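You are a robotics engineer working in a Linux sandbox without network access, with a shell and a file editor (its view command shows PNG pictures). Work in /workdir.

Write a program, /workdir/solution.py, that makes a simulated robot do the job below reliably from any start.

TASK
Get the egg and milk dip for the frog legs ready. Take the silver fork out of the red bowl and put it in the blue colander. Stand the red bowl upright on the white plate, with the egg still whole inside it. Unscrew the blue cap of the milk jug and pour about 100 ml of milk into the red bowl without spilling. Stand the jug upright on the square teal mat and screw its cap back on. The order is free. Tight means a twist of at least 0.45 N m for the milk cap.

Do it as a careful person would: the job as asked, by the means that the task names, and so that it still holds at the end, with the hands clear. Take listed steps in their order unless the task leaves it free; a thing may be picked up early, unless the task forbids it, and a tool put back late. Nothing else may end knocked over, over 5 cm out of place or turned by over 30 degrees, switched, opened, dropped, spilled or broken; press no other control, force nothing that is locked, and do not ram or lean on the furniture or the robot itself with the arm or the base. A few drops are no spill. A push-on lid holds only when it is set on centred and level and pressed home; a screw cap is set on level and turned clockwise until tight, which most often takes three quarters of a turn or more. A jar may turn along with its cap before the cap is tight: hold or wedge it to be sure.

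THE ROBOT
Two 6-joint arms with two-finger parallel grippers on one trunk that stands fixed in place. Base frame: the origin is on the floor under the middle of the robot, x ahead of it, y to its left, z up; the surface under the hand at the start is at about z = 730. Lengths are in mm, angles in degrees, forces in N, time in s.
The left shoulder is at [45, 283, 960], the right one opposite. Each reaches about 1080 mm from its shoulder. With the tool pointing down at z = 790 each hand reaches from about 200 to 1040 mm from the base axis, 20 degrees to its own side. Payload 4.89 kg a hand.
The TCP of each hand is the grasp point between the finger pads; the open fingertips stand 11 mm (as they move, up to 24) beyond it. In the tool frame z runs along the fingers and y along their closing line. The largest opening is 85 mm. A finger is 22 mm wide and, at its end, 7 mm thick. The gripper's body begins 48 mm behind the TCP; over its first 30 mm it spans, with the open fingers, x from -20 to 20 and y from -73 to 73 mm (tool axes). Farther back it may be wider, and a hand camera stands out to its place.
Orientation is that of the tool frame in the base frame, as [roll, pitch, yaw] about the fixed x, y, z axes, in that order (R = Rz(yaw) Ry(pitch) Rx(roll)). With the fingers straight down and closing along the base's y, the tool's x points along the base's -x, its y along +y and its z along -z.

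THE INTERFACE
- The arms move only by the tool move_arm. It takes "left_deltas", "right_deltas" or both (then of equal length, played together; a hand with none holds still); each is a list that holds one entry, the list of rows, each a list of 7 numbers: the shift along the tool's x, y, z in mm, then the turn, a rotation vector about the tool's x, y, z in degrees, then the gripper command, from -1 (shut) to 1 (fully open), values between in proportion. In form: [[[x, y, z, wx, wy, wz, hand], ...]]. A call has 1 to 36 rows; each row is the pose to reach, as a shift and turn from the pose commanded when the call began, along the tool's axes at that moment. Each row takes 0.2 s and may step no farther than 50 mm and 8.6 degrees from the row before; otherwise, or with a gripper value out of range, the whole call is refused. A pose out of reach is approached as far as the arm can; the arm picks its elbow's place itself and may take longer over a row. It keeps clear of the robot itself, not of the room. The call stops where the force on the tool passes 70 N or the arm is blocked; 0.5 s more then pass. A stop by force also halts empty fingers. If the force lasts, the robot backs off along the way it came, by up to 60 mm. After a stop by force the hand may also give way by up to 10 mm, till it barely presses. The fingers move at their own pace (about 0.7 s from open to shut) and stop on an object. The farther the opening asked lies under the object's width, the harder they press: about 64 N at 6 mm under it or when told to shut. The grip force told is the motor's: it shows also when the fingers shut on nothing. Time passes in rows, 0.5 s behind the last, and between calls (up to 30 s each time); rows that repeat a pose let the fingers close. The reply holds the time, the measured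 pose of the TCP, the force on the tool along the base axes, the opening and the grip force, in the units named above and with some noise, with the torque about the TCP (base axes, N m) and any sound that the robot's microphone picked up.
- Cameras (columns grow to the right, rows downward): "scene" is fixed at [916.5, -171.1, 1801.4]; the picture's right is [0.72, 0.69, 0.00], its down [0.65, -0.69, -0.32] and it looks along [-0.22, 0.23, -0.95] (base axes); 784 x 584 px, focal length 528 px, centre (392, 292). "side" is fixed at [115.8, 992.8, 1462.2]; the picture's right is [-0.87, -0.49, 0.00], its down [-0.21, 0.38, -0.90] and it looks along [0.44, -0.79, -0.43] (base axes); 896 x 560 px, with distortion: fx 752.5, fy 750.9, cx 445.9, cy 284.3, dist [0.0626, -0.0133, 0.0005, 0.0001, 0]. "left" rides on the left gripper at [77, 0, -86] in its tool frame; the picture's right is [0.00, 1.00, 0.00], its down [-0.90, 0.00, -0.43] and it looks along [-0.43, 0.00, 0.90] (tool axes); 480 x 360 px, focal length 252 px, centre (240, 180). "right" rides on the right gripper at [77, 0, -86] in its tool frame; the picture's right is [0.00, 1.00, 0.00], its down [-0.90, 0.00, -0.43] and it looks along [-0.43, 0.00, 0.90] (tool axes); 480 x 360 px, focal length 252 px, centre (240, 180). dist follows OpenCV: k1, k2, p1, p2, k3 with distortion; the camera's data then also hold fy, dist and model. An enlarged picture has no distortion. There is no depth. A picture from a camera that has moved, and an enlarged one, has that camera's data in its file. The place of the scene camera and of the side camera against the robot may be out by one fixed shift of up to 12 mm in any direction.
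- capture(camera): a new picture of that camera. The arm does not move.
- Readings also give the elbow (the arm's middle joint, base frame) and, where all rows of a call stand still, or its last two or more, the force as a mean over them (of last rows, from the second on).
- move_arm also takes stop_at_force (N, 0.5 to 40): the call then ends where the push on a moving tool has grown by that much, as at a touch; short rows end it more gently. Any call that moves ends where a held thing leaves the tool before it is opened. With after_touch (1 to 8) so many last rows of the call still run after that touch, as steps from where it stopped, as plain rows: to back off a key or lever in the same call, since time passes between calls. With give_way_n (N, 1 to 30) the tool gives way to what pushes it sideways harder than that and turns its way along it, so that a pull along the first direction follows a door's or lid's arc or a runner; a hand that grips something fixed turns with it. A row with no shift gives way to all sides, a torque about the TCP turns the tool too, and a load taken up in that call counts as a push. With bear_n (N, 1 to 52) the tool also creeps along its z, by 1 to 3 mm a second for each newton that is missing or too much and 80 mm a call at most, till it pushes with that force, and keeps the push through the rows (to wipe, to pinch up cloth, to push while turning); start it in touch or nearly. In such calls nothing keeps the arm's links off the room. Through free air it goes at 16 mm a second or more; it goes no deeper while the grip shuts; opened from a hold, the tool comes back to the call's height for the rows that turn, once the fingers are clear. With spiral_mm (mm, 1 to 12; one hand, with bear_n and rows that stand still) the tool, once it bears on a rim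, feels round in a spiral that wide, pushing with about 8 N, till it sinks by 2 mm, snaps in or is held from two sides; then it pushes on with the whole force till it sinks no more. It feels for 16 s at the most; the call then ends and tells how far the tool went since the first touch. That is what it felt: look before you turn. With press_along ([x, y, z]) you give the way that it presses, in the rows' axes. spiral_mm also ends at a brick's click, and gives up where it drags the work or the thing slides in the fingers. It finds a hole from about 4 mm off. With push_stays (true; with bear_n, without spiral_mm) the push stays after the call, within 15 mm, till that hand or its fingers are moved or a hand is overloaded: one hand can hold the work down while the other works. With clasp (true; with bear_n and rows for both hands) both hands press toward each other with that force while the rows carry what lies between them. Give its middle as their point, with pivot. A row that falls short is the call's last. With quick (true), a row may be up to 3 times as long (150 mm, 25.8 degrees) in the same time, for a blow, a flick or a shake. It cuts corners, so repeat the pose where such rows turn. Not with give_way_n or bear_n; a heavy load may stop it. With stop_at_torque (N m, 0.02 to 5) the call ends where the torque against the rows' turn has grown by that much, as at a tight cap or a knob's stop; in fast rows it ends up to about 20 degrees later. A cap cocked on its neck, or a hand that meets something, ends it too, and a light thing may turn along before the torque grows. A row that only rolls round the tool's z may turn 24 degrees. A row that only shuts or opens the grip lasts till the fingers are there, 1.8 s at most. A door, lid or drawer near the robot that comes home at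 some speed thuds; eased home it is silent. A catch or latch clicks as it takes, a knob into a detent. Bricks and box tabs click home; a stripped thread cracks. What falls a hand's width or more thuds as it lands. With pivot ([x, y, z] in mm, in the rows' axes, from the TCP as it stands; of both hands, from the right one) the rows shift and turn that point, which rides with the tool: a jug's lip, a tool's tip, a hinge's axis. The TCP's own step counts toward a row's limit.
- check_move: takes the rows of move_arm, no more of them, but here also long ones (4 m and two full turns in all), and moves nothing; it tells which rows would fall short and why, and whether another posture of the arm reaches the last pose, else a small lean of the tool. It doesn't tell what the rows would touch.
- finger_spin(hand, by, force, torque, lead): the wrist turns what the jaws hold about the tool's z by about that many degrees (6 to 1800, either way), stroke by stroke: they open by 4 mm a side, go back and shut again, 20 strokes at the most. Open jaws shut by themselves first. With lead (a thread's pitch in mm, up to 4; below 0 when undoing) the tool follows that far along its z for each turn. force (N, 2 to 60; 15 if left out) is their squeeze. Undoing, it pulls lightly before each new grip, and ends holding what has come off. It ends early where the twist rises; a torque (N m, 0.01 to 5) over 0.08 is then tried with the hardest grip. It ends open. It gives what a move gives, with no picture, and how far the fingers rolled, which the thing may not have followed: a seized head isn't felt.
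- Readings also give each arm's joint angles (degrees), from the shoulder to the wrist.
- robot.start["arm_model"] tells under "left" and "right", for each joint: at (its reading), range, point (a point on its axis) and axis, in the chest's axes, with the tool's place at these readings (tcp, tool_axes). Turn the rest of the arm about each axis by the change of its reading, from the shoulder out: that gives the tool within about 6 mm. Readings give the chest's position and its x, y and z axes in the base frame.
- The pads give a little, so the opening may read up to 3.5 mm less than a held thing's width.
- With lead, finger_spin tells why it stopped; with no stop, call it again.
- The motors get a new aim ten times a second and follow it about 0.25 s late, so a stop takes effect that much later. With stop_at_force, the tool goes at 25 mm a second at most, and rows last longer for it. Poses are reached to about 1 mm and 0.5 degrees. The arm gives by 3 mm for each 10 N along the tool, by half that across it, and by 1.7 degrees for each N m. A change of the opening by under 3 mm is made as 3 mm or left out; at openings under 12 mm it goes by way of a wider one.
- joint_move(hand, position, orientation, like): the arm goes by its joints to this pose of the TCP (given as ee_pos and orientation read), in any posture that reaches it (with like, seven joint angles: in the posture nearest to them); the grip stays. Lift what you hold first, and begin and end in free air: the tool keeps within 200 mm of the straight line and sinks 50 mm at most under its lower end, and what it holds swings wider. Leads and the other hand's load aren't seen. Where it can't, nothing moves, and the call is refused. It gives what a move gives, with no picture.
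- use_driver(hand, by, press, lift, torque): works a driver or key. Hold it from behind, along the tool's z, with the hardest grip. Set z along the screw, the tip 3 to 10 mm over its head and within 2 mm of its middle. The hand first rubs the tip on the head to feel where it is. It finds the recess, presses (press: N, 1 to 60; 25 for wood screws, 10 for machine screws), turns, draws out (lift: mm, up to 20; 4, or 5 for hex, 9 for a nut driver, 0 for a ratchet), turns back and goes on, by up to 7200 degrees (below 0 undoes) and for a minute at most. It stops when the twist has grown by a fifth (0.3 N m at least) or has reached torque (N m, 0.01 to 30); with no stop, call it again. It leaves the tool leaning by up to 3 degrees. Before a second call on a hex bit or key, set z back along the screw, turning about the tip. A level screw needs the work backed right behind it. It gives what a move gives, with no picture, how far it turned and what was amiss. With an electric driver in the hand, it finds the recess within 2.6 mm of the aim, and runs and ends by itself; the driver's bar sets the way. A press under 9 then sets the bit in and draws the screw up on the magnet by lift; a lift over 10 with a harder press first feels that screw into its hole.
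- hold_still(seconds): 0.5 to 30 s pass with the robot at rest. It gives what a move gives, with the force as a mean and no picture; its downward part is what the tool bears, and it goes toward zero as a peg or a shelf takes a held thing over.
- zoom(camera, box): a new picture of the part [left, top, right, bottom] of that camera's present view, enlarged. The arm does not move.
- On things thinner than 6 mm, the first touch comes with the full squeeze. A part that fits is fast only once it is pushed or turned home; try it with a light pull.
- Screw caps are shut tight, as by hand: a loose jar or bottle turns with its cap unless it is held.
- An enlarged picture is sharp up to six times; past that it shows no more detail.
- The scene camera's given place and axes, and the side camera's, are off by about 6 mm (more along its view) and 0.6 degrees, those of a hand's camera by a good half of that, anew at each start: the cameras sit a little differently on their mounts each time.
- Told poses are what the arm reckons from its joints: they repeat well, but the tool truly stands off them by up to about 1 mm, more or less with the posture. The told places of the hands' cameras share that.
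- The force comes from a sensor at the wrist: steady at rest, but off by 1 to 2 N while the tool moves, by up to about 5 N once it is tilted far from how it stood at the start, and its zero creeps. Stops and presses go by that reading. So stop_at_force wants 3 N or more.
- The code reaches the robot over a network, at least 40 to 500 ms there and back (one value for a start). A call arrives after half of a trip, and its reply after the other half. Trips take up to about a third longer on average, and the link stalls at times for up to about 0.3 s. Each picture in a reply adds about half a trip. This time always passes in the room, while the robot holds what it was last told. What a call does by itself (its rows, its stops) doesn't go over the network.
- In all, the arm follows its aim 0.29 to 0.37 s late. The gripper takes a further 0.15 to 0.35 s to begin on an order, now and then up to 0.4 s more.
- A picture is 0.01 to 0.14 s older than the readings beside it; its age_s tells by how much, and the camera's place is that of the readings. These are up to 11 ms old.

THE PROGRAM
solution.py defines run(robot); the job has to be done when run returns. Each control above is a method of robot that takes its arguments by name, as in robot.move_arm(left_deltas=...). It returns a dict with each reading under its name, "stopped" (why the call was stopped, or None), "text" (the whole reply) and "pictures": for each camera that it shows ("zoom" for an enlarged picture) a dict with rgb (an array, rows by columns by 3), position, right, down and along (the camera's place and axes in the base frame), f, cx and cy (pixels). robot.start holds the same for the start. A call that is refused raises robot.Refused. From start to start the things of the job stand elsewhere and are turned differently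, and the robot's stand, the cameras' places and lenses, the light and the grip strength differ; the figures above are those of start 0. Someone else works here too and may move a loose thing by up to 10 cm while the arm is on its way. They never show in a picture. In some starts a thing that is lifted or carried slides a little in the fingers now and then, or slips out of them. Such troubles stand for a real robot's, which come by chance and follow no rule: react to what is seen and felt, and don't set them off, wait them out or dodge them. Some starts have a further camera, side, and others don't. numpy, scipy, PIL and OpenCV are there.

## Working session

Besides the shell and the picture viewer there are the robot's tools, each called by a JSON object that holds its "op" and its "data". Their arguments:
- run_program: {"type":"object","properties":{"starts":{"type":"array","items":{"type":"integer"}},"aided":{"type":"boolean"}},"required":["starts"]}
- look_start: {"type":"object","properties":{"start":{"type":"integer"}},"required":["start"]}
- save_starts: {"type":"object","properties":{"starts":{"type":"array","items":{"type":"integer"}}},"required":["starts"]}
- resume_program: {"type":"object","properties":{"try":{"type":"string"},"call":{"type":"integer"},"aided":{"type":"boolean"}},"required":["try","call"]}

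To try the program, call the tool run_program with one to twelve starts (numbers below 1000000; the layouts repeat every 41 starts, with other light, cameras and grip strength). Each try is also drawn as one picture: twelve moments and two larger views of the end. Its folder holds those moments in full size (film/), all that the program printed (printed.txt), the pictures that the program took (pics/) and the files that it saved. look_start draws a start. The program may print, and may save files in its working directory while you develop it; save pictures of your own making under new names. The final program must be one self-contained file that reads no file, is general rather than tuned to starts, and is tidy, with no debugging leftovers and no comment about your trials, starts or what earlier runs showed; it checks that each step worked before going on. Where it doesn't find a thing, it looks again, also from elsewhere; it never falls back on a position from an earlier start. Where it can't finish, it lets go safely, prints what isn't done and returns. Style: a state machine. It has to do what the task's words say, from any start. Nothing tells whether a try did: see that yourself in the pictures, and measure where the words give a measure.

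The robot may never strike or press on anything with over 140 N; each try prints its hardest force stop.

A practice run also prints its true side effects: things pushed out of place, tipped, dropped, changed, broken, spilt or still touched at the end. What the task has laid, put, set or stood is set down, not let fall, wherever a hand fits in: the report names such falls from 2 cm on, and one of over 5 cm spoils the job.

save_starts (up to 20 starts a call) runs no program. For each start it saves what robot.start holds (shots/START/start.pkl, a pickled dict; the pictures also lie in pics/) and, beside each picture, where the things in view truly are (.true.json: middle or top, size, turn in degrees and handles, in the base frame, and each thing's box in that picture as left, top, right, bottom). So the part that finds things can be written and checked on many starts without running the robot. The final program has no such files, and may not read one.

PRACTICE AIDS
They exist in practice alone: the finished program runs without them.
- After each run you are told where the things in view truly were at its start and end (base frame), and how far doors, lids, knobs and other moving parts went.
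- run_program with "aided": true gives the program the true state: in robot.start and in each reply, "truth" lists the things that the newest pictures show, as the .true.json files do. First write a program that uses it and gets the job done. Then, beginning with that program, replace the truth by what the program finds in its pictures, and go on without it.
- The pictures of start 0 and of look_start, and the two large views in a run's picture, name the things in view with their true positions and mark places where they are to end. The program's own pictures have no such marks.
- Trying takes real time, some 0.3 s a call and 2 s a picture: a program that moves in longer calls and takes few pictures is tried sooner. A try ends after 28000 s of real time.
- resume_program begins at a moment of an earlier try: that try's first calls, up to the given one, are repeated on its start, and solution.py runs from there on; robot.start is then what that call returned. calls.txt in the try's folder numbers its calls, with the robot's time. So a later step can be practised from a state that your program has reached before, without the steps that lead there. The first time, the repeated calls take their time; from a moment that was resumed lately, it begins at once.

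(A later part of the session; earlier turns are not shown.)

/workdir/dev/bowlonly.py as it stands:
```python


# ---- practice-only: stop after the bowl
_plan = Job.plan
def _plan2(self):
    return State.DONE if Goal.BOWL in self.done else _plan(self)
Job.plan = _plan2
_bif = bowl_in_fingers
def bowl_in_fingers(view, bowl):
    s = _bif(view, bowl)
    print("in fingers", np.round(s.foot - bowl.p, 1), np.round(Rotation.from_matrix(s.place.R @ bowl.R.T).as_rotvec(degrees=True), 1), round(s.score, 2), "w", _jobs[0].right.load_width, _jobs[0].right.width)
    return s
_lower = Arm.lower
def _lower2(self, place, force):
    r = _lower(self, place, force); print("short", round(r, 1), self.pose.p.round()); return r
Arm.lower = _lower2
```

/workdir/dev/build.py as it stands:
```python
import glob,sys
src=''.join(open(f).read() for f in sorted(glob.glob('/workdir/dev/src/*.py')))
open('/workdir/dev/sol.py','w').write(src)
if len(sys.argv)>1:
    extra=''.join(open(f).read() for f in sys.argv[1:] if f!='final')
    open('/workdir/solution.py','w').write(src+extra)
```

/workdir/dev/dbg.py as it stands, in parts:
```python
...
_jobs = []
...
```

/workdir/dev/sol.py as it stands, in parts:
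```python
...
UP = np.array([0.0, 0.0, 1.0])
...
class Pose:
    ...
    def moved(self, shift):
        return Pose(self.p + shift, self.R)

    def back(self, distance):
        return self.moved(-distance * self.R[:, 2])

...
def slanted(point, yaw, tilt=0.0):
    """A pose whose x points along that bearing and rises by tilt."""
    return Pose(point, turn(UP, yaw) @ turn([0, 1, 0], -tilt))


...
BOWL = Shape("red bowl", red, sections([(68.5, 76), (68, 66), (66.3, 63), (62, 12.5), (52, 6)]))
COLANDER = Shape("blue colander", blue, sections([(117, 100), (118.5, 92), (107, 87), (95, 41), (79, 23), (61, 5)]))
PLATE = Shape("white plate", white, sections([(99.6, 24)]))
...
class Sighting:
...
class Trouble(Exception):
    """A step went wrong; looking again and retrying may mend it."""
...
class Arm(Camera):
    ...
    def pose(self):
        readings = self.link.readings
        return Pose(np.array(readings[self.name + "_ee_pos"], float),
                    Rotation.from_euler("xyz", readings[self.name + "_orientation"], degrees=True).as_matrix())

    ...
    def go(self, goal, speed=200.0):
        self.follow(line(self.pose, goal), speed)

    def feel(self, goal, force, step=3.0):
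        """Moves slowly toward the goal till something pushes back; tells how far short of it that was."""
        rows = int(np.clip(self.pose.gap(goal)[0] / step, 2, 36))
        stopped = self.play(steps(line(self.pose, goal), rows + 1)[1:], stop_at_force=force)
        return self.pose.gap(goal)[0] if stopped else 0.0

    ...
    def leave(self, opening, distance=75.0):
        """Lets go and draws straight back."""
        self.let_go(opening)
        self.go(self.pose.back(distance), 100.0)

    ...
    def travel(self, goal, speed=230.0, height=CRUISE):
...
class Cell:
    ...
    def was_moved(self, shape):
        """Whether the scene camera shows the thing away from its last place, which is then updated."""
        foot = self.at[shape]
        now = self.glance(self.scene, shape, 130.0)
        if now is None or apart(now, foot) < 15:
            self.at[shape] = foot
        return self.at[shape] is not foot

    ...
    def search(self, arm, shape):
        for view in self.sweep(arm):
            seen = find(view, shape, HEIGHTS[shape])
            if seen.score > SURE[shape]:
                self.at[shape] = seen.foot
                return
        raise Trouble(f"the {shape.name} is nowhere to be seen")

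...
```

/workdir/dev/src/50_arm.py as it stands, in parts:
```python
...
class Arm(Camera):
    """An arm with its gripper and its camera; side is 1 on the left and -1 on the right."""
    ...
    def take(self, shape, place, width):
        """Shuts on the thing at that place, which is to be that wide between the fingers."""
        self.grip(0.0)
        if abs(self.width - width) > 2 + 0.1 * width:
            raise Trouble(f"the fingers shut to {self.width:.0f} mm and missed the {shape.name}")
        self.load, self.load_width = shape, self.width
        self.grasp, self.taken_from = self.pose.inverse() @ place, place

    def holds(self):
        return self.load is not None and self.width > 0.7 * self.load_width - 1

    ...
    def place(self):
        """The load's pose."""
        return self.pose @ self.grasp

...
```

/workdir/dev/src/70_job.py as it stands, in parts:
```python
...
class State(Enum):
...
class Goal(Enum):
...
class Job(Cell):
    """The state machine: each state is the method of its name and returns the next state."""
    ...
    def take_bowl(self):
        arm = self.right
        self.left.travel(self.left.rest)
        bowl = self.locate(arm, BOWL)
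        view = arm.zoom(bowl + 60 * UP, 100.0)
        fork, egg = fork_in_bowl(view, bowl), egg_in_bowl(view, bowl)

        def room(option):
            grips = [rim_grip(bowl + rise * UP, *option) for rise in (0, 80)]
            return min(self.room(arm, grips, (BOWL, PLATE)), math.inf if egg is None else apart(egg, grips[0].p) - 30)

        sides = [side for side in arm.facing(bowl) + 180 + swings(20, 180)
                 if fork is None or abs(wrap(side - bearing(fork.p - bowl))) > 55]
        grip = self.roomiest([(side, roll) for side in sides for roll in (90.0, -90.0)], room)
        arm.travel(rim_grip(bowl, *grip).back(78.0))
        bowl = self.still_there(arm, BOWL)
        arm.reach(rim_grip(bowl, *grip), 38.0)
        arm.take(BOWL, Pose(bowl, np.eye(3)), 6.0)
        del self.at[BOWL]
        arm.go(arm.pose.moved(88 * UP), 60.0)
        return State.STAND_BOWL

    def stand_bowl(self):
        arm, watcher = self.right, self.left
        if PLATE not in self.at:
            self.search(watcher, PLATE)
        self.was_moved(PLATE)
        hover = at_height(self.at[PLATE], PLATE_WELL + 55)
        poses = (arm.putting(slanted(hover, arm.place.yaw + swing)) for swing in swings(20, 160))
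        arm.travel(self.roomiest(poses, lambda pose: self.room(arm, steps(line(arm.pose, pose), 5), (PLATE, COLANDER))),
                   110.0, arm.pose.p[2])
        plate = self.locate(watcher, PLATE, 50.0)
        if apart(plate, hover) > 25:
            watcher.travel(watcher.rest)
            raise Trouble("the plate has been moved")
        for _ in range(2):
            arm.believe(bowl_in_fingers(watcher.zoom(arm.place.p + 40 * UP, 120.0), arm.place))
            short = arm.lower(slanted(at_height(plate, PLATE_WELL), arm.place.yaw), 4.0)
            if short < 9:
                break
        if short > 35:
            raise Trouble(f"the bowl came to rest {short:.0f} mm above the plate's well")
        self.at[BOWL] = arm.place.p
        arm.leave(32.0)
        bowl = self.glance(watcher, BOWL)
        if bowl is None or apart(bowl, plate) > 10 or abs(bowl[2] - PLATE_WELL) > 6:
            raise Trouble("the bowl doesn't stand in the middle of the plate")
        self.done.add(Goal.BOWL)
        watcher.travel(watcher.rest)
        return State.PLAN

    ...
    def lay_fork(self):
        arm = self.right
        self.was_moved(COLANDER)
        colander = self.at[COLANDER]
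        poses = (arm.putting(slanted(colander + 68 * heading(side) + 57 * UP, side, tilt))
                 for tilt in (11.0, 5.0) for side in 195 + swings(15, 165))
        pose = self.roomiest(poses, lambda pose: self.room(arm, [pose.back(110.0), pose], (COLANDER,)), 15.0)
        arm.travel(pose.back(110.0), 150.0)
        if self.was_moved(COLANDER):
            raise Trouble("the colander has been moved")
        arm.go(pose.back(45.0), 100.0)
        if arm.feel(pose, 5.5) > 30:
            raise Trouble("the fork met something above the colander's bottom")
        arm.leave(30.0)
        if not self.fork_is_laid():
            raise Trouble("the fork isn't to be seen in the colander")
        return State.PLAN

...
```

```bash
cd /workdir/dev; grep -h "grip<fetch_cap" ../runs/0[23]*/log.txt | cut -c1-150 | head -8; grep -h -B1 -A0 "slipped" ../runs/0[23]*/printed.txt | head -0; for s in 42 25; do sed -n 55,70p ../runs/033_start$s/log.txt | cut -c1-190; done
python3 - <<'EOF'
import glob,re
for f in sorted(glob.glob('/workdir/runs/0[23]*/log.txt')):
    for l in open(f):
        m=re.search(r' w([0-9.]+) g([0-9.]+)',l)
        if m and float(m.group(1))<4 and 'fetch' not in l: print(f.split('/')[-2],l[:140].strip())
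EOF
```

```text
163 t404.2 move_arm  play<grip<fetch_cap<run<run<<module> left p[385, 515, 824] w0.0 g46.7 F[0.3, 0.3, 0.8] M[-0.06, 0.05, 0.01]
263 t562.1 move_arm  play<grip<fetch_cap<run<run<<module> left p[419, 120, 826] w0.0 g45.3 F[0.9, 0.7, -0.1] M[-0.06, 0.1, 0.01]
164 t368.5 move_arm  play<grip<fetch_cap<run<run<<module> left p[629, 274, 821] w0.0 g30.5 F[-1.0, 0.1, 0.7] M[0.05, -0.15, 0.07]
55 t107.3 move_arm  play<feel<reach<take_bowl<run<run right p[843, -318, 879] w37.9 g0.1 F[-0.3, 0.0, 0.5] M[-0.02, -0.02, -0.01]
56 t109.4 move_arm  play<grip<take<take_bowl<run<run right p[843, -318, 879] w4.3 g47.4 F[0.0, 0.3, 0.4] M[-0.04, 0.22, -0.02]
57 t112.5 move_arm  play<follow<go<take_bowl<run<run right p[842, -318, 968] w4.8 g47.7 F[-0.4, -0.1, -4.1] M[0.03, 0.26, -0.03]
58 t112.5 zoom scene zoom<glance<_glance2<was_moved<stand_bowl<run
59 t120.1 move_arm  play<follow<travel<stand_bowl<run<run right p[352, 61, 967] w4.3 g47.1 F[0.2, 0.1, -3.9] M[-0.01, 0.33, -0.02]
60 t122.8 move_arm  play<follow<travel<stand_bowl<run<run right p[353, 62, 848] w4.3 g47.0 F[-0.3, 0.2, -3.6] M[-0.03, 0.27, -0.02]
61 t128.0 move_arm  play<follow<travel<locate<stand_bowl<run left p[441, 152, 1089] w85.3 g0.0 F[0.9, 1.5, 0.5] M[-0.17, 0.1, -0.03]
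62 t130.1 move_arm  play<follow<travel<locate<stand_bowl<run left p[440, 151, 967] w85.3 g0.0 F[1.1, 1.7, 0.6] M[-0.18, 0.13, -0.03]
63 t130.1 zoom left zoom<zoom<glance<_glance2<locate<stand_bowl
64 t130.1 zoom left zoom<zoom<stand_bowl<run<run<<module>
65 t132.4 move_arm  play<follow<go<lower<_lower2<stand_bowl right p[354, 65, 820] w4.3 g47.0 F[-0.2, 0.5, -3.7] M[-0.06, 0.25, -0.02]
66 t136.0 move_arm  play<feel<lower<_lower2<stand_bowl<run right p[354, 65, 795] w4.3 g47.2 F[0.5, 0.5, -1.6] M[0.06, 0.21, -0.01] STOP stopped in row 15 (right hand): the force on the tool 
67 t137.9 move_arm  play<grip<let_go<leave<stand_bowl<run right p[354, 65, 795] w32.1 g0.0 F[0.8, 0.5, 0.7] M[-0.1, 0.12, -0.02]
68 t140.2 move_arm  play<follow<go<leave<stand_bowl<run right p[347, 68, 870] w32.1 g0.1 F[0.3, 0.1, -0.3] M[-0.04, 0.07, -0.05]
69 t140.2 zoom left zoom<zoom<glance<_glance2<stand_bowl<run
70 t142.6 move_arm  play<follow<travel<stand_bowl<run<run left p[440, 151, 1090] w85.3 g0.1 F[1.0, 1.3, 0.1] M[-0.17, 0.12, -0.05]
55 t109.8 move_arm  play<feel<reach<take_bowl<run<run right p[793, -225, 878] w38.0 g0.2 F[-0.1, -0.3, 1.1] M[0.04, 0.0, 0.0]
56 t112.0 move_arm  play<grip<take<take_bowl<run<run right p[793, -224, 879] w4.6 g58.1 F[1.1, 1.5, 0.8] M[-0.01, 0.24, 0.02]
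57 t115.2 move_arm  play<follow<go<take_bowl<run<run right p[792, -224, 967] w4.6 g58.3 F[0.7, 0.6, -4.4] M[-0.13, 0.36, -0.01]
58 t115.2 zoom scene zoom<glance<_glance2<was_moved<stand_bowl<run
59 t121.7 move_arm  play<follow<travel<stand_bowl<run<run right p[323, -48, 967] w4.6 g58.3 F[0.5, 0.1, -4.0] M[-0.07, 0.34, 0.01]
60 t124.5 move_arm  play<follow<travel<stand_bowl<run<run right p[323, -50, 847] w4.6 g58.1 F[0.5, -0.6, -3.6] M[0.03, 0.35, 0.02]
61 t129.7 move_arm  play<follow<travel<locate<stand_bowl<run left p[389, 50, 1088] w85.1 g0.0 F[-0.9, 1.7, 1.4] M[-0.17, -0.06, 0.1]
62 t131.9 move_arm  play<follow<travel<locate<stand_bowl<run left p[388, 50, 967] w85.1 g0.1 F[-1.6, 1.4, 1.8] M[-0.1, -0.13, 0.17]
63 t131.9 zoom left zoom<zoom<glance<_glance2<locate<stand_bowl
64 t131.9 zoom left zoom<zoom<stand_bowl<run<run<<module>
65 t134.5 move_arm  play<follow<go<lower<_lower2<stand_bowl right p[324, -52, 818] w4.6 g58.4 F[0.3, -0.1, -3.7] M[-0.04, 0.31, 0.01]
66 t138.2 move_arm  play<feel<lower<_lower2<stand_bowl<run right p[324, -52, 792] w4.6 g58.3 F[0.8, 0.0, -1.6] M[0.07, 0.29, 0.01] STOP stopped in row 15 (right hand): the force on the tool 
67 t140.2 move_arm  play<grip<let_go<leave<stand_bowl<run right p[324, -52, 792] w31.9 g0.1 F[0.4, 0.2, 0.6] M[-0.04, 0.07, 0.01]
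68 t142.6 move_arm  play<follow<go<leave<stand_bowl<run right p[317, -53, 867] w31.9 g0.1 F[0.2, 0.3, 0.4] M[-0.06, 0.01, 0.0]
69 t142.6 zoom left zoom<zoom<glance<_glance2<stand_bowl<run
70 t145.1 move_arm  play<follow<travel<stand_bowl<run<run left p[388, 51, 1090] w85.1 g0.0 F[-0.9, 1.1, 0.6] M[-0.16, -0.07, 0.1]
020_start1 269 t630.3 move_arm  play<follow<go<take_jug<run<<module> left p[666, 115, 1044] w0.0 g4.1 F[0.3, 1.4, 0.2] M[-0.19, 0.07, -0.07] STOP stopp
023_start24 113 t258.6 move_arm  play<follow<stand_jug<run<run<<module> left p[642, 195, 1048] w0.0 g17.0 F[-0.4, -0.3, -0.5] M[0.08, -0.07, 0.06] STOP
024_start34 57 t113.7 move_arm  play<follow<go<take_bowl<run<run right p[793, -271, 970] w0.0 g46.5 F[-0.4, 1.0, 0.8] M[-0.11, -0.04, 0.02] STOP stopped
024_start35 143 t346.2 move_arm  play<follow<go<carry_jug<pour<run right p[415, 181, 1028] w0.0 g45.3 F[-1.9, -3.2, 0.5] M[0.25, -0.19, -0.02] STOP stop
026_start0 89 t198.9 move_arm  play<_drop<lay_fork<run<run<<module> right p[623, -103, 950] w0.0 g51.1 F[-0.4, -0.9, -0.5] M[0.14, -0.05, 0.02]
026_start10 144 t359.6 move_arm  play<_drop<hooked<run<run<<module> left p[581, 230, 1016] w0.0 g47.3 F[-0.1, 0.8, 0.6] M[-0.13, 0.0, 0.03]
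026_start4 90 t216.9 move_arm  play<_drop<lay_fork<run<run<<module> right p[570, -128, 900] w0.0 g48.5 F[0.2, -0.2, 1.0] M[0.0, 0.04, 0.02]
026_start5 90 t207.0 move_arm  play<_drop<lay_fork<run<run<<module> right p[622, -51, 900] w0.0 g47.7 F[-0.4, -1.1, -0.5] M[0.13, -0.06, 0.01]
026_start6 144 t321.2 move_arm  play<_drop<hooked<run<run<<module> left p[616, 281, 900] w0.0 g43.2 F[-1.2, 0.0, 0.1] M[0.0, -0.17, 0.01]
026_start7 249 t496.2 move_arm  play<_drop<hooked<run<run<<module> left p[616, 278, 1000] w0.0 g39.7 F[0.3, -0.1, 0.5] M[0.02, 0.05, 0.01]
026_start8 144 t327.7 move_arm  play<_drop<hooked<run<run<<module> left p[708, 224, 1017] w0.0 g50.7 F[-0.6, 0.0, -0.2] M[-0.03, -0.1, 0.0]
030_start0 89 t200.3 move_arm  play<_drop<lay_fork<run<run<<module> right p[623, -104, 950] w0.0 g45.2 F[-0.3, -0.7, -0.6] M[0.1, -0.04, 0.02]
030_start4 90 t218.7 move_arm  play<_drop<lay_fork<run<run<<module> right p[570, -129, 900] w0.0 g48.5 F[0.5, 0.5, 0.9] M[-0.09, 0.08, 0.04]
030_start4 131 t324.0 move_arm  play<follow<travel<lay_fork<lay_fork<run right p[796, -30, 1010] w0.0 g48.0 F[0.1, -0.3, 0.9] M[0.03, 0.03, 0.05] STOP
030_start6 144 t323.4 move_arm  play<_drop<hooked<run<run<<module> left p[615, 280, 900] w0.0 g44.7 F[-0.7, 0.3, 0.3] M[-0.02, -0.11, 0.0]
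030_start8 145 t331.1 move_arm  play<_drop<hooked<run<run<<module> left p[708, 226, 1016] w0.0 g51.9 F[-0.1, 0.5, -0.3] M[-0.11, 0.0, 0.01]
```

```bash
cd /workdir/dev; python3 - <<'EOF'
def rep(p,a,b,n=1):
    s=open('src/'+p).read(); assert s.count(a)==n,(p,a,s.count(a)); open('src/'+p,'w').write(s.replace(a,b))
rep('70_job.py',"arm.take(BOWL, Pose(bowl, np.eye(3)), 6.0)","arm.take(BOWL, slanted(bowl, 0.0), 5.2)")
rep('50_arm.py',"self.width > 0.7 * self.load_width - 1","self.width > 0.5 * self.load_width")
EOF
cat > shallow.py <<'EOF'


# ---- practice-only: a shallow pinch that the program takes for a deep one
_mode = {}
_reach = Arm.reach
def _reach2(self, goal, opening):
    y = round(_jobs[0].at[PLATE][1])
    _mode["rise"], _mode["blind"] = (31, True) if abs(y + 44) < 8 else (28, False) if abs(y - 60) < 8 else (33, False)
    print(_mode)
    _reach(self, goal.back(_mode["rise"]), opening)
Arm.reach = _reach2
_take = Arm.take
def _take2(self, shape, place, width):
    _take(self, shape, place.moved(_mode["rise"] * UP), width)
Arm.take = _take2
_bif2 = bowl_in_fingers
def bowl_in_fingers(view, bowl):
    s = _bif2(view, bowl)
    return Sighting(s.place, 0.0) if _mode["blind"] else s
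EOF
python3 build.py dbg.py bowlonly.py shallow.py
```

```text
(no output)
```

{"op": "run_program", "data": {"starts": [42,25,26]}}

```text
start 42: the program ran to its end; ended at 148 s after 71 calls; force stops 0; side effects: none; picture: runs/034_start42/film.png
truly, at the start (base frame, mm): fork middle [894.0, -295.0, 877.0], turned 85.0 degrees; colander middle [870.0, -9.0, 780.0], turned -90.0 degrees; red bowl middle [907.0, -320.0, 861.0], turned -90.0 degrees; dinner plate middle [416.0, 60.0, 742.0], turned -12.0 degrees; milk jug middle [906.0, 182.0, 854.0], turned -66.0 degrees; silicone trivet middle [662.0, 110.0, 732.0], turned -80.0 degrees; dial middle [560.0, 350.0, 778.0], turned to 0.0 degrees (shut 0.0, open 355.0); milk cap middle [906.0, 182.0, 973.0], turned -66.0 degrees; kitchen timer middle [560.0, 350.0, 747.0], turned -90.0 degrees
truly, at the end (base frame, mm): fork middle [415.0, 81.0, 787.0], turned 74.0 degrees; colander middle [870.0, -9.0, 780.0], turned -90.0 degrees; red bowl middle [416.0, 59.0, 775.0], turned -93.0 degrees; dinner plate middle [416.0, 60.0, 742.0], turned -12.0 degrees; milk jug middle [906.0, 182.0, 854.0], turned -66.0 degrees; silicone trivet middle [662.0, 110.0, 732.0], turned -80.0 degrees; egg middle [452.0, 53.0, 761.0], turned 161.0 degrees; dial middle [560.0, 350.0, 778.0], turned to 0.0 degrees (shut 0.0, open 355.0); kitchen timer middle [560.0, 350.0, 747.0], turned -90.0 degrees
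truly, parts that move: dial turns from 0 (shut) to 355 (open) degrees: 0 at the start, 0 to 0 on the way, 0 at the end; kitchen scale tare button slides from 0 (shut) to 2 (open) mm: -0 at the start, -0 to -0 on the way, -0 at the end; heat knob turns from 0 (shut) to 240 (open) degrees: 0 at the start, 0 to 0 on the way, 0 at the end
{'rise': 28, 'blind': False}
in fingers [-12.   -1.9 -32.9] [1.4 8.3 0.1] 0.72 w 5.2 4.3
short 2.0 [348.  65. 820.]
Not done: the fork in the colander, the jug on the mat, the milk in the bowl, the cap tight again

start 25: the program ran to its end; ended at 285 s after 142 calls; force stops 0; side effects: none; picture: runs/034_start25/film.png
truly, at the start (base frame, mm): fork middle [845.0, -195.0, 877.0], turned 85.0 degrees; colander middle [820.0, 91.0, 780.0], turned -90.0 degrees; red bowl middle [857.0, -220.0, 861.0], turned -90.0 degrees; dinner plate middle [386.0, -44.0, 742.0], turned -100.0 degrees; milk jug middle [856.0, 282.0, 854.0], turned -66.0 degrees; silicone trivet middle [518.0, 222.0, 732.0], turned 11.0 degrees; milk cap middle [856.0, 282.0, 973.0], turned -66.0 degrees
truly, at the end (base frame, mm): fork middle [845.0, -198.0, 874.0], turned 78.0 degrees; colander middle [820.0, 91.0, 780.0], turned -90.0 degrees; red bowl middle [840.0, -217.0, 861.0], turned -85.0 degrees; dinner plate middle [386.0, -44.0, 742.0], turned -100.0 degrees; milk jug middle [856.0, 282.0, 854.0], turned -66.0 degrees; silicone trivet middle [518.0, 222.0, 732.0], turned 11.0 degrees; hot plate plug middle [500.0, -612.0, 812.0], turned -180.0 degrees; dial middle [510.0, 450.0, 778.0], turned to 0.0 degrees (shut 0.0, open 355.0); kitchen scale tare button middle [484.0, 565.0, 749.0], slid to -0.0 (shut 0.0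, open 2.0)
truly, parts that move: dial turns from 0 (shut) to 355 (open) degrees: 0 at the start, 0 to 0 on the way, 0 at the end; kitchen scale tare button slides from 0 (shut) to 2 (open) mm: -0 at the start, -0 to -0 on the way, -0 at the end; heat knob turns from 0 (shut) to 240 (open) degrees: 0 at the start, 0 to 0 on the way, 0 at the end
{'rise': 31, 'blind': True}
in fingers [-14.2   0.7 -47.8] [-1.8 11.8  0.3] 0.66 w 5.3 4.2
short 37.0 [320. -50. 830.]
in fingers [ -0.4   4.5 -36.3] [1.4 2.1 0. ] 0.59 w 5.3 4.6
short 35.9 [321. -49. 830.]
STAND_BOWL: the bowl came to rest 36 mm above the plate's well
in fingers [-12.1   1.8 -45.8] [-0.9  9.9  0.4] 0.65 w 5.3 4.2
short 36.8 [320. -49. 830.]
in fingers [ -0.    5.1 -35.9] [1.6 2.  0. ] 0.61 w 5.3 4.6
short 36.5 [320. -50. 830.]
STAND_BOWL: the bowl came to rest 37 mm above the plate's well
in fingers [-12.1   2.4 -45.9] [-0.9  9.9  0.4] 0.67 w 5.3 4.2
short 37.1 [321. -48. 830.]
in fingers [ -0.2   5.2 -36. ] [1.4 1.7 0.1] 0.62 w 5.3 4.6
short 36.6 [320. -49. 830.]
STAND_BOWL: the bowl came to rest 37 mm above the plate's well
in fingers [-12.1   2.4 -45.4] [-0.8  9.5  0.3] 0.67 w 5.3 4.2
short 37.6 [320. -49. 830.]
in fingers [ -0.4   5.  -36.8] [1.7 2.5 0. ] 0.62 w 5.3 4.6
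short 36.4 [320. -50. 831.]
STAND_BOWL: the bowl came to rest 36 mm above the plate's well
in fingers [-12.1   2.4 -46.2] [-0.9  9.8  0.4] 0.65 w 5.3 4.2
short 37.4 [320. -49. 830.]
in fingers [ -0.3   5.1 -36.6] [1.7 2.1 0. ] 0.61 w 5.3 4.6
short 36.5 [320. -50. 831.]
STAND_BOWL: the bowl came to rest 37 mm above the plate's well
short 26.8 [ 790. -224.  938.]
Not done: the bowl on the plate, the fork in the colander, the jug on the mat, the milk in the bowl, the cap tight again

start 26: the program ran to its end; ended at 150 s after 71 calls; force stops 0; side effects: none; picture: runs/034_start26/film.png
truly, at the start (base frame, mm): fork middle [845.0, -345.0, 877.0], turned 85.0 degrees; colander middle [820.0, -59.0, 780.0], turned -90.0 degrees; red bowl middle [857.0, -370.0, 861.0], turned -90.0 degrees; dinner plate middle [463.0, -226.0, 742.0], turned -107.0 degrees; milk jug middle [856.0, 132.0, 854.0], turned -66.0 degrees; silicone trivet middle [593.0, 50.0, 732.0], turned -36.0 degrees; dial middle [510.0, 300.0, 778.0], turned to 0.0 degrees (shut 0.0, open 355.0); milk cap middle [856.0, 132.0, 973.0], turned -66.0 degrees
truly, at the end (base frame, mm): fork middle [474.0, -210.0, 787.0], turned 71.0 degrees; colander middle [820.0, -59.0, 780.0], turned -90.0 degrees; red bowl middle [463.0, -227.0, 775.0], turned -92.0 degrees; dinner plate middle [463.0, -226.0, 742.0], turned -107.0 degrees; milk jug middle [856.0, 132.0, 854.0], turned -66.0 degrees; silicone trivet middle [593.0, 50.0, 732.0], turned -36.0 degrees; egg middle [499.0, -232.0, 762.0], turned 161.0 degrees; tongs middle [285.0, -515.0, 745.0], turned -90.0 degrees; heat knob middle [585.0, -540.0, 772.0], turned to 0.0 degrees (shut 0.0, open 240.0)
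truly, parts that move: dial turns from 0 (shut) to 355 (open) degrees: 0 at the start, 0 to 0 on the way, 0 at the end; kitchen scale tare button slides from 0 (shut) to 2 (open) mm: -0 at the start, -0 to -0 on the way, -0 at the end; heat knob turns from 0 (shut) to 240 (open) degrees: 0 at the start, 0 to 0 on the way, 0 at the end
{'rise': 33, 'blind': False}
in fingers [-14.1   0.3 -41.3] [2.3 9.9 0.2] 0.7 w 6.9 5.6
short 0.3 [ 394. -217.  824.]
Not done: the fork in the colander, the jug on the mat, the milk in the bowl, the cap tight again
```

```bash
cd /workdir/runs; python3 - <<'EOF'
import glob,re
for key in ('feel<lay_fork','feel<lower<screw_on','feel<lower<set_jug_down<stand_jug','feel<lower<set_jug_down<return_jug','grip<take<lift_cap','grip<take<take_fork','grip<take<hold_jug'):
    o=[]
    for f in sorted(glob.glob('02[134]*/log.txt')):
        for l in open(f):
            if key in l:
                m=re.search(r' p\[-?\d+, -?\d+, (\d+)\] w([0-9.]+)',l); o.append(m.group(1)+'/'+m.group(2)+('s' if 'STOP' in l else ''))
    print(key,' '.join(o),'\n')
EOF
cat 02[134]*/printed.txt | grep -v "^Poured\|^The dip" | sort | uniq -c
```

```text
feel<lay_fork 797/13.3 796/13.2 800/13.2s 795/13.1 797/13.2 797/13.3 797/13.2 796/13.3 797/13.1 796/13.2 797/13.2 796/13.3 796/13.3 796/13.3 797/13.3 797/13.3 796/13.1 796/13.2 797/13.2 796/13.2 797/13.3 796/13.2 795/13.2 800/13.3s 797/13.2 796/13.3 796/13.3 796/13.3 796/13.2 797/13.3 795/13.2 797/13.2 796/13.3 796/13.3 796/13.3 796/13.2 

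feel<lower<screw_on 982/42.0s 996/42.8s 995/42.8s 980/41.9s 992/42.2s 995/42.5s 991/42.5s 985/42.4s 996/42.4s 996/42.4s 997/42.4s 996/42.4s 988/42.4s 995/42.8s 995/42.3s 987/42.3s 989/42.3s 995/42.9s 994/42.9s 994/42.9s 996/42.7s 993/42.4s 989/42.6s 990/42.4s 996/42.3s 990/42.3s 993/42.5s 981/42.0s 988/42.5s 988/42.5s 995/42.5s 995/42.9s 984/42.3s 988/42.4s 995/42.2s 996/42.7s 996/42.3s 998/42.3s 983/42.0s 

feel<lower<set_jug_down<stand_jug 993/42.8s 993/42.8s 992/42.8s 993/42.9s 993/42.9s 993/42.8s 993/42.7s 992/42.8s 992/42.9s 992/42.8s 993/42.8s 993/42.7s 993/42.7s 992/42.9s 993/42.9s 993/42.9s 994/42.9s 993/42.9s 993/42.7s 993/42.8s 993/42.9s 993/42.8s 993/42.9s 992/42.9s 992/42.7s 992/42.7s 994/42.9s 992/42.8s 992/42.9s 992/42.7s 992/42.9s 993/42.9s 993/42.7s 993/42.8s 992/42.7s 993/42.8s 

feel<lower<set_jug_down<return_jug 918/15.6s 920/15.6s 919/15.5s 924/15.7s 921/15.5s 919/15.5s 921/15.6s 920/15.6s 920/15.7s 922/15.6s 920/15.6s 919/15.7s 924/15.7s 920/15.7s 920/15.6s 919/15.7s 921/15.7 922/15.7 921/15.7 921/15.7 921/15.7 919/15.6s 923/15.6s 921/15.6s 920/15.6s 925/15.5s 921/15.6s 924/15.7s 919/15.6s 920/15.7s 922/15.6s 921/15.5s 920/15.6s 923/15.7s 918/15.7s 919/15.5s 921/15.7s 920/15.6s 920/15.7s 938/15.6s 918/15.6s 

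grip<take<lift_cap  

grip<take<take_fork 834/13.3 834/13.2 834/13.2 834/13.1 835/13.2 835/13.3 835/13.2 834/13.3 835/13.1 835/13.2 835/13.2 834/13.3 834/13.3 834/13.3 833/13.3 834/13.3 835/13.1 834/13.2 835/13.2 835/13.2 834/13.3 833/13.2 834/13.2 834/13.3 834/13.2 835/13.3 834/13.3 834/13.3 836/13.2 834/13.3 834/13.2 835/13.2 835/13.3 834/13.3 834/13.3 834/13.2 

grip<take<hold_jug 919/15.6 918/15.6 920/15.6 919/15.6 920/15.5 919/15.5 920/15.7 919/15.7 920/15.7 920/15.5 919/15.5 919/15.5 919/15.5 920/15.6 919/15.6 920/15.6 919/15.6 920/15.7 919/15.7 920/15.7 918/15.6 919/15.6 919/15.6 919/15.6 919/15.7 919/15.7 919/15.7 920/15.7 920/15.7 918/15.7 919/15.7 920/15.6 918/15.6 919/15.7 919/15.7 919/15.7 920/15.6 919/15.6 919/15.6 918/15.6 921/15.6 919/15.6 920/15.6 919/15.6 919/15.5 918/15.5 919/15.6 919/15.6 919/15.7 918/15.7 918/15.6 918/15.6 919/15.7 919/15.7 920/15.6 920/15.6 919/15.5 918/15.5 918/15.6 918/15.6 919/15.7 918/15.7 918/15.7 918/15.7 919/15.7 919/15.5 919/15.5 920/15.7 919/15.7 919/15.6 919/15.6 919/15.7 919/15.7 920/15.6 918/15.6 920/15.6 

      1 Not done: the jug on the mat, the cap tight again
      1 POUR: the milk jug slipped out of the fingers
      4 RETURN_JUG: the jug came to rest -10 mm off the mat
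      1 RETURN_JUG: the jug came to rest -11 mm off the mat
      1 RETURN_JUG: the jug doesn't stand on the middle of the mat
      3 SCREW_ON: the cap came to rest 12 mm off its seat
      1 SCREW_ON: the cap didn't go over the jug's neck
      2 STAND_JUG: the milk jug slipped out of the fingers
      1 TAKE_BOWL: the red bowl slipped out of the fingers
      1 TAKE_JUG: the milk jug slipped out of the fingers
      1 last level 374.1 tilt 86.5 level 21.4
      1 last level 400.0 tilt 84.0 level 21.4
      1 last level 455.0 tilt 86.2 level 21.6
      1 undo torque [0.0, -0.28, -0.65, -0.81, -0.83, -0.83, -0.83, -0.76, -0.6, -0.42]
      1 undo torque [0.0, -0.28, -0.72, -0.83, -0.84, -0.83, -0.85, -0.73, -0.61, -0.43]
      1 undo torque [0.02, -0.3, -0.61, -0.77, -0.79, -0.81, -0.81, -0.74, -0.59, -0.38]
```

View /workdir/runs/031_start53/film.png

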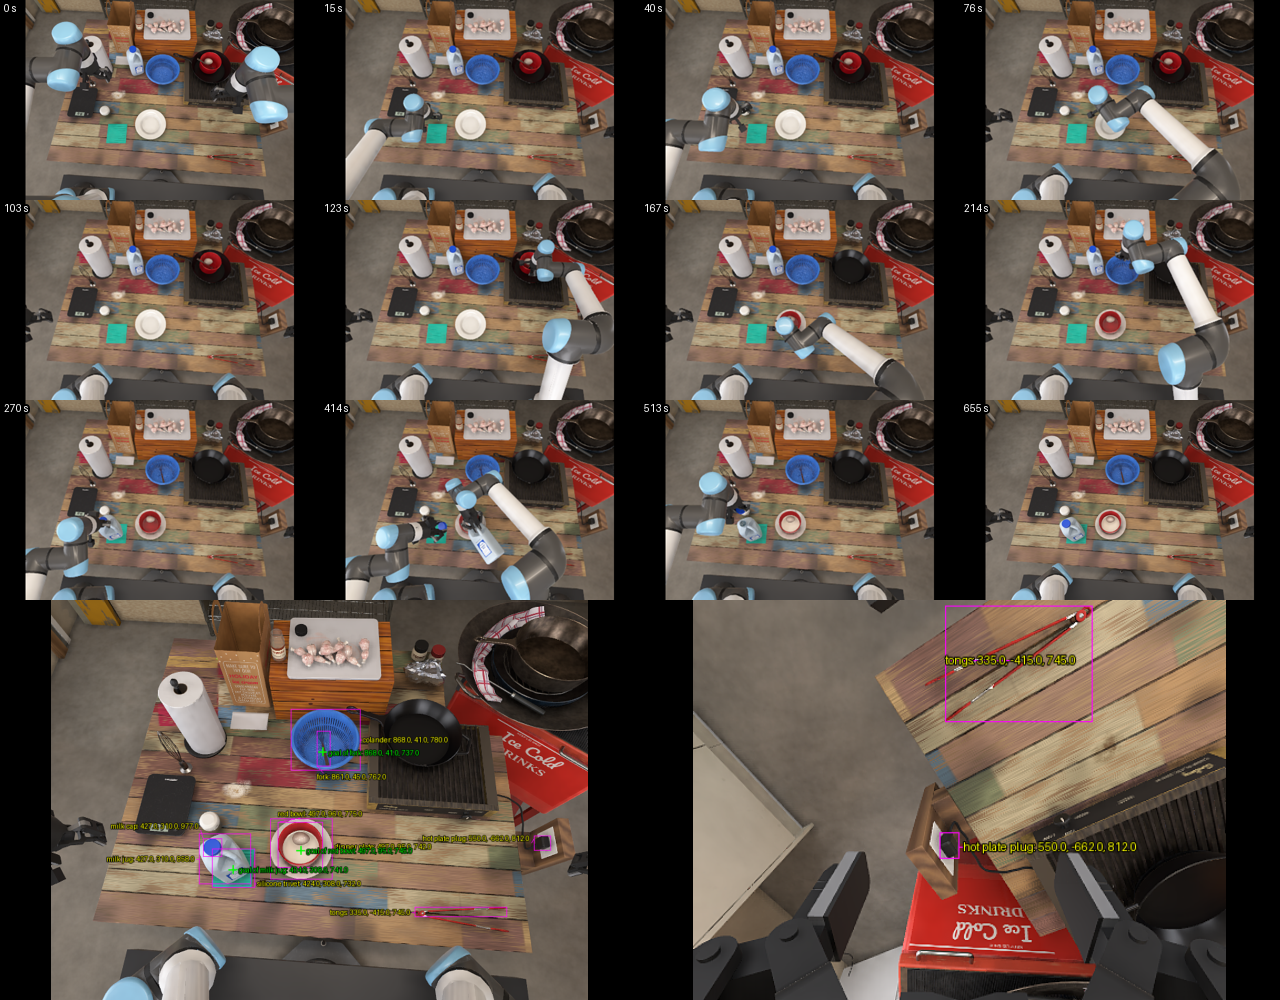

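```bash
cd /workdir/dev; python3 - <<'EOF'
def rep(p,a,b,n=1):
    s=open('src/'+p).read(); assert s.count(a)==n,(p,a,s.count(a)); open('src/'+p,'w').write(s.replace(a,b))
rep('70_job.py',"if short > 35:","if short > 45:")
rep('70_job.py','''[pose.back(110.0), pose], (COLANDER,)), 15.0)
        arm.travel(pose.back(110.0), 150.0)
        if self.was_moved(COLANDER):
            raise Trouble("the colander has been moved")
        arm.go(pose.back(45.0), 100.0)
        if arm.feel(pose, 5.5) > 30:
            raise Trouble("the fork met something above the colander's bottom")
        arm.leave(30.0)
''','''[pose.back(130.0), pose], (COLANDER,)), 15.0)
        arm.travel(pose.back(130.0), 150.0)
        if self.was_moved(COLANDER):
            raise Trouble("the colander has been moved")
        for _ in range(3):
            if arm.feel(pose, 5.5) < 20:
                break
        arm.leave(30.0)
''')
EOF
cat > forkswing.py <<'EOF'


# ---- practice-only: the fork is let swing in the fingers
_lay = Job.lay_fork
def _lay2(self):
    arm = self.right
    if not self.setbacks[State.LAY_FORK]:
        y = round(self.at[PLATE][1])
        angle = 25.0 if abs(y - 60) < 8 else 55.0
        print("swing", angle)
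        arm.go(arm.pose.moved(60 * UP))
        arm.grasp = arm.grasp @ slanted(np.zeros(3), 0.0, -angle)
    return _lay(self)
Job.lay_fork = _lay2
_plan = Job.plan
def _plan2(self):
    return State.DONE if Goal.FORK in self.done else _plan(self)
Job.plan = _plan2
EOF
python3 build.py dbg.py; grep -n "t5[0-9][0-9]\|t49" ../runs/021_start12/log.txt | grep -i return_jug | cut -c1-170; awk '$2>465 && $2<560' ../runs/031_start53/calls.txt | tr '\n' ';'
```

```text
205 465.5 s move_arm;206 468.3 s move_arm;207 473.2 s move_arm;208 475.2 s move_arm;209 475.6 s zoom;210 476.2 s capture;211 479.4 s move_arm;212 484.9 s move_arm;213 486.9 s move_arm;214 489.6 s move_arm;215 491.6 s move_arm;216 494.4 s move_arm;217 498.1 s move_arm;218 500.1 s move_arm;219 502.7 s move_arm;220 505.1 s move_arm;221 509.9 s move_arm;222 513.0 s move_arm;223 513.4 s zoom;224 514.0 s zoom;225 520.3 s move_arm;226 520.7 s zoom;227 522.9 s move_arm;228 526.5 s move_arm;229 528.9 s move_arm;230 531.9 s move_arm;231 532.2 s zoom;232 536.0 s move_arm;233 538.6 s move_arm;234 541.4 s move_arm;235 546.1 s move_arm;236 548.1 s move_arm;237 548.5 s zoom;238 549.1 s capture;239 551.9 s move_arm;240 556.4 s move_arm;241 558.4 s move_arm;
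```

{"op": "run_program", "data": {"starts": [53,42]}}

```text
start 53: the program ran to its end; ended at 650 s after 272 calls; force stops 0; side effects: none; picture: runs/035_start53/film.png
truly, at the start (base frame, mm): fork middle [894.0, -245.0, 877.0], turned 85.0 degrees; colander middle [870.0, 41.0, 780.0], turned -90.0 degrees; red bowl middle [907.0, -270.0, 861.0], turned -90.0 degrees; dinner plate middle [497.0, 95.0, 742.0], turned -68.0 degrees; milk jug middle [906.0, 232.0, 854.0], turned -66.0 degrees; silicone trivet middle [425.0, 308.0, 732.0], turned -177.0 degrees; milk cap middle [906.0, 232.0, 973.0], turned -66.0 degrees; dial middle [560.0, 400.0, 778.0], turned to 0.0 degrees (shut 0.0, open 355.0)
truly, at the end (base frame, mm): fork middle [862.0, 42.0, 762.0], turned -165.0 degrees; colander middle [869.0, 41.0, 780.0], turned -90.0 degrees; red bowl middle [497.0, 95.0, 775.0], turned -90.0 degrees; dinner plate middle [497.0, 95.0, 742.0], turned -68.0 degrees; milk jug middle [426.0, 311.0, 858.0], turned -53.0 degrees; silicone trivet middle [424.0, 308.0, 732.0], turned -177.0 degrees; milk cap middle [426.0, 311.0, 977.0], turned -157.0 degrees; hot plate plug middle [550.0, -662.0, 812.0], turned 180.0 degrees; tongs middle [335.0, -415.0, 745.0], turned -90.0 degrees
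truly, parts that move: dial turns from 0 (shut) to 355 (open) degrees: 0 at the start, 0 to 0 on the way, 0 at the end; kitchen scale tare button slides from 0 (shut) to 2 (open) mm: -0 at the start, -0 to -0 on the way, -0 at the end; heat knob turns from 0 (shut) to 240 (open) degrees: 0 at the start, 0 to 0 on the way, 0 at the end
Poured about 98 ml.
RETURN_JUG: the left arm fell short by 181 mm and 51 degrees
The dip is ready.

start 42: the program ran to its end; ended at 534 s after 266 calls; force stops 0; side effects: none; picture: runs/035_start42/film.png
truly, at the start (base frame, mm): fork middle [894.0, -295.0, 877.0], turned 85.0 degrees; colander middle [870.0, -9.0, 780.0], turned -90.0 degrees; red bowl middle [907.0, -320.0, 861.0], turned -90.0 degrees; dinner plate middle [416.0, 60.0, 742.0], turned -12.0 degrees; milk jug middle [906.0, 182.0, 854.0], turned -66.0 degrees; silicone trivet middle [662.0, 110.0, 732.0], turned -80.0 degrees; dial middle [560.0, 350.0, 778.0], turned to 0.0 degrees (shut 0.0, open 355.0); milk cap middle [906.0, 182.0, 973.0], turned -66.0 degrees; kitchen timer middle [560.0, 350.0, 747.0], turned -90.0 degrees
truly, at the end (base frame, mm): fork middle [859.0, -12.0, 763.0], turned -166.0 degrees; colander middle [868.0, -10.0, 780.0], turned -89.0 degrees; red bowl middle [415.0, 59.0, 775.0], turned -95.0 degrees; dinner plate middle [416.0, 60.0, 742.0], turned -12.0 degrees; milk jug middle [661.0, 107.0, 858.0], turned -106.0 degrees; silicone trivet middle [662.0, 110.0, 732.0], turned -80.0 degrees; tongs middle [335.0, -465.0, 745.0], turned -90.0 degrees; hot plate plug middle [550.0, -712.0, 812.0], turned 180.0 degrees
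truly, parts that move: dial turns from 0 (shut) to 355 (open) degrees: 0 at the start, 0 to 0 on the way, 0 at the end; kitchen scale tare button slides from 0 (shut) to 2 (open) mm: -0 at the start, -0 to -0 on the way, -0 at the end; heat knob turns from 0 (shut) to 240 (open) degrees: 0 at the start, 0 to 0 on the way, 0 at the end
STAND_JUG: the milk jug slipped out of the fingers
Poured about 99 ml.
The dip is ready.
```

```bash
cd /workdir/runs; grep -n "return_jug\|recover" 035_start53/log.txt | cut -c1-330
```

```text
199:199 t451.6 zoom scene zoom<glance<_glance2<was_moved<return_jug<run
200:200 t455.1 move_arm  play<follow<go<carry_jug<return_jug<run right p[410, 26, 1045] w15.6 g64.1 F[0.5, 0.7, -3.0] M[0.02, -0.06, -0.02]
201:201 t460.7 move_arm  play<follow<carry_jug<return_jug<run<run right p[404, 258, 1038] w15.6 g65.1 F[0.5, -0.7, -2.2] M[-0.05, 0.06, 0.14]
202:202 t463.5 move_arm  play<follow<go<return_jug<run<run right p[405, 258, 964] w15.6 g64.6 F[-0.1, -0.4, -2.6] M[-0.04, 0.01, 0.08]
203:203 t468.4 move_arm  play<follow<travel<mat_under<return_jug<run left p[359, 504, 1090] w42.8 g64.0 F[0.0, 1.2, 0.5] M[-0.18, -0.01, -0.07]
204:204 t470.4 move_arm  play<follow<travel<mat_under<return_jug<run left p[359, 505, 1062] w42.8 g63.7 F[-0.1, 1.5, 0.5] M[-0.2, -0.02, -0.07]
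205:205 t470.4 zoom left zoom<zoom<glance<_glance2<mat_under<return_jug
206:206 t470.4 capture left look<regard_jug<return_jug<run<run<<module>
207:207 t474.8 move_arm  play<follow<go<lower<set_jug_down<return_jug right p[404, 258, 959] w15.6 g64.4 F[0.2, -0.9, -2.1] M[-0.1, 0.06, 0.14]
208:208 t480.5 move_arm  play<feel<lower<set_jug_down<return_jug<run right p[404, 260, 916] w15.6 g64.4 F[0.3, -0.7, -2.1] M[-0.06, 0.06, 0.14] STOP stopped in row 24 (right hand): the force on the tool changed by as much as was asked; the commanded pose now lies on the row's line, as far along as the tool got
209:209 t482.5 move_arm  play<grip<let_go<leave<set_jug_down<return_jug right p[404, 260, 916] w47.6 g0.0 F[0.1, -0.5, 0.2] M[0.06, -0.02, 0.09]
210:210 t485.1 move_arm  play<follow<go<leave<set_jug_down<return_jug right p[381, 201, 956] w47.6 g0.0 F[0.2, 0.1, -0.9] M[0.14, -0.06, 0.07]
211:211 t487.1 move_arm  play<follow<travel<mat_under<check_jug_on_mat<return_jug left p[359, 505, 1090] w42.8 g64.6 F[0.1, 1.5, -0.3] M[-0.25, -0.03, -0.11]
212:212 t489.9 move_arm  play<follow<travel<mat_under<check_jug_on_mat<return_jug left p[402, 371, 1092] w42.8 g64.3 F[0.1, 0.3, -0.9] M[-0.16, -0.03, -0.07]
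213:213 t493.6 move_arm  play<follow<travel<recover<run<run left p[360, 520, 1171] w42.8 g64.2 F[-0.2, -0.4, 0.2] M[0.04, -0.02, -0.02]
214:214 t495.6 move_arm  play<grip<let_go<recover<run<run right p[381, 200, 956] w62.4 g0.0 F[0.4, 0.1, -0.6] M[0.1, -0.04, 0.1]
215:215 t498.2 move_arm  play<follow<go<recover<run<run right p[366, 161, 983] w62.4 g0.1 F[0.2, -0.1, -0.6] M[0.13, -0.05, 0.08]
216:216 t500.6 move_arm  play<follow<travel<recover<run<run right p[366, 161, 1090] w85.2 g0.1 F[0.7, -0.1, -1.0] M[0.16, -0.02, 0.15]
217:217 t505.4 move_arm  play<follow<travel<recover<run<run right p[362, -520, 1168] w85.2 g0.0 F[0.8, 1.1, -0.1] M[-0.14, 0.12, -0.02]
226:226 t527.1 move_arm  play<follow<travel<return_jug<run<run left p[362, 520, 1171] w42.8 g64.1 F[-0.4, -0.4, 0.1] M[0.04, -0.06, -0.02]
227:227 t527.1 zoom scene zoom<glance<_glance2<was_moved<return_jug<run
228:228 t531.2 move_arm  play<follow<go<carry_jug<return_jug<run right p[410, 283, 1037] w15.6 g64.4 F[0.4, -0.1, -3.2] M[-0.02, 0.02, 0.08]
229:229 t533.8 move_arm  play<follow<carry_jug<return_jug<run<run right p[418, 256, 1037] w15.6 g64.3 F[0.5, 0.2, -2.3] M[-0.14, 0.04, 0.11]
230:230 t536.6 move_arm  play<follow<go<return_jug<run<run right p[418, 256, 965] w15.6 g64.5 F[0.8, 0.5, -1.7] M[-0.23, 0.06, 0.14]
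231:231 t541.3 move_arm  play<follow<travel<mat_under<return_jug<run left p[357, 505, 1090] w42.8 g64.7 F[-0.1, 1.3, 0.6] M[-0.16, -0.01, -0.07]
232:232 t543.3 move_arm  play<follow<travel<mat_under<return_jug<run left p[357, 505, 1062] w42.8 g64.0 F[-0.1, 1.3, 0.4] M[-0.16, -0.04, -0.06]
233:233 t543.3 zoom left zoom<zoom<glance<_glance2<mat_under<return_jug
234:234 t543.3 capture left look<regard_jug<return_jug<run<run<<module>
235:235 t547.0 move_arm  play<follow<go<lower<set_jug_down<return_jug right p[418, 256, 951] w15.6 g64.9 F[0.7, 0.4, -2.0] M[-0.2, 0.05, 0.15]
236:236 t551.6 move_arm  play<feel<lower<set_jug_down<return_jug<run right p[418, 255, 918] w15.6 g64.7 F[0.6, -0.3, -2.2] M[-0.1, 0.02, 0.13] STOP stopped in row 19 (right hand): the force on the tool changed by as much as was asked; the commanded pose now lies on the row's line, as far along as the tool got
237:237 t553.8 move_arm  play<grip<let_go<leave<set_jug_down<return_jug right p[418, 256, 918] w47.6 g0.0 F[0.0, -0.2, 0.2] M[0.03, -0.03, 0.07]
238:238 t556.4 move_arm  play<follow<go<leave<set_jug_down<return_jug right p[412, 197, 964] w47.6 g0.1 F[0.3, 0.3, -0.6] M[0.09, -0.02, 0.08]
240:240 t559.1 move_arm  play<follow<travel<locate<check_jug_on_mat<return_jug left p[357, 506, 1090] w42.8 g64.2 F[-0.2, 1.3, -0.5] M[-0.25, -0.07, -0.07]
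241:241 t562.8 move_arm  play<follow<travel<locate<check_jug_on_mat<return_jug left p[466, 293, 1098] w42.8 g64.2 F[-0.5, 0.3, 0.0] M[-0.08, -0.06, -0.02]
```

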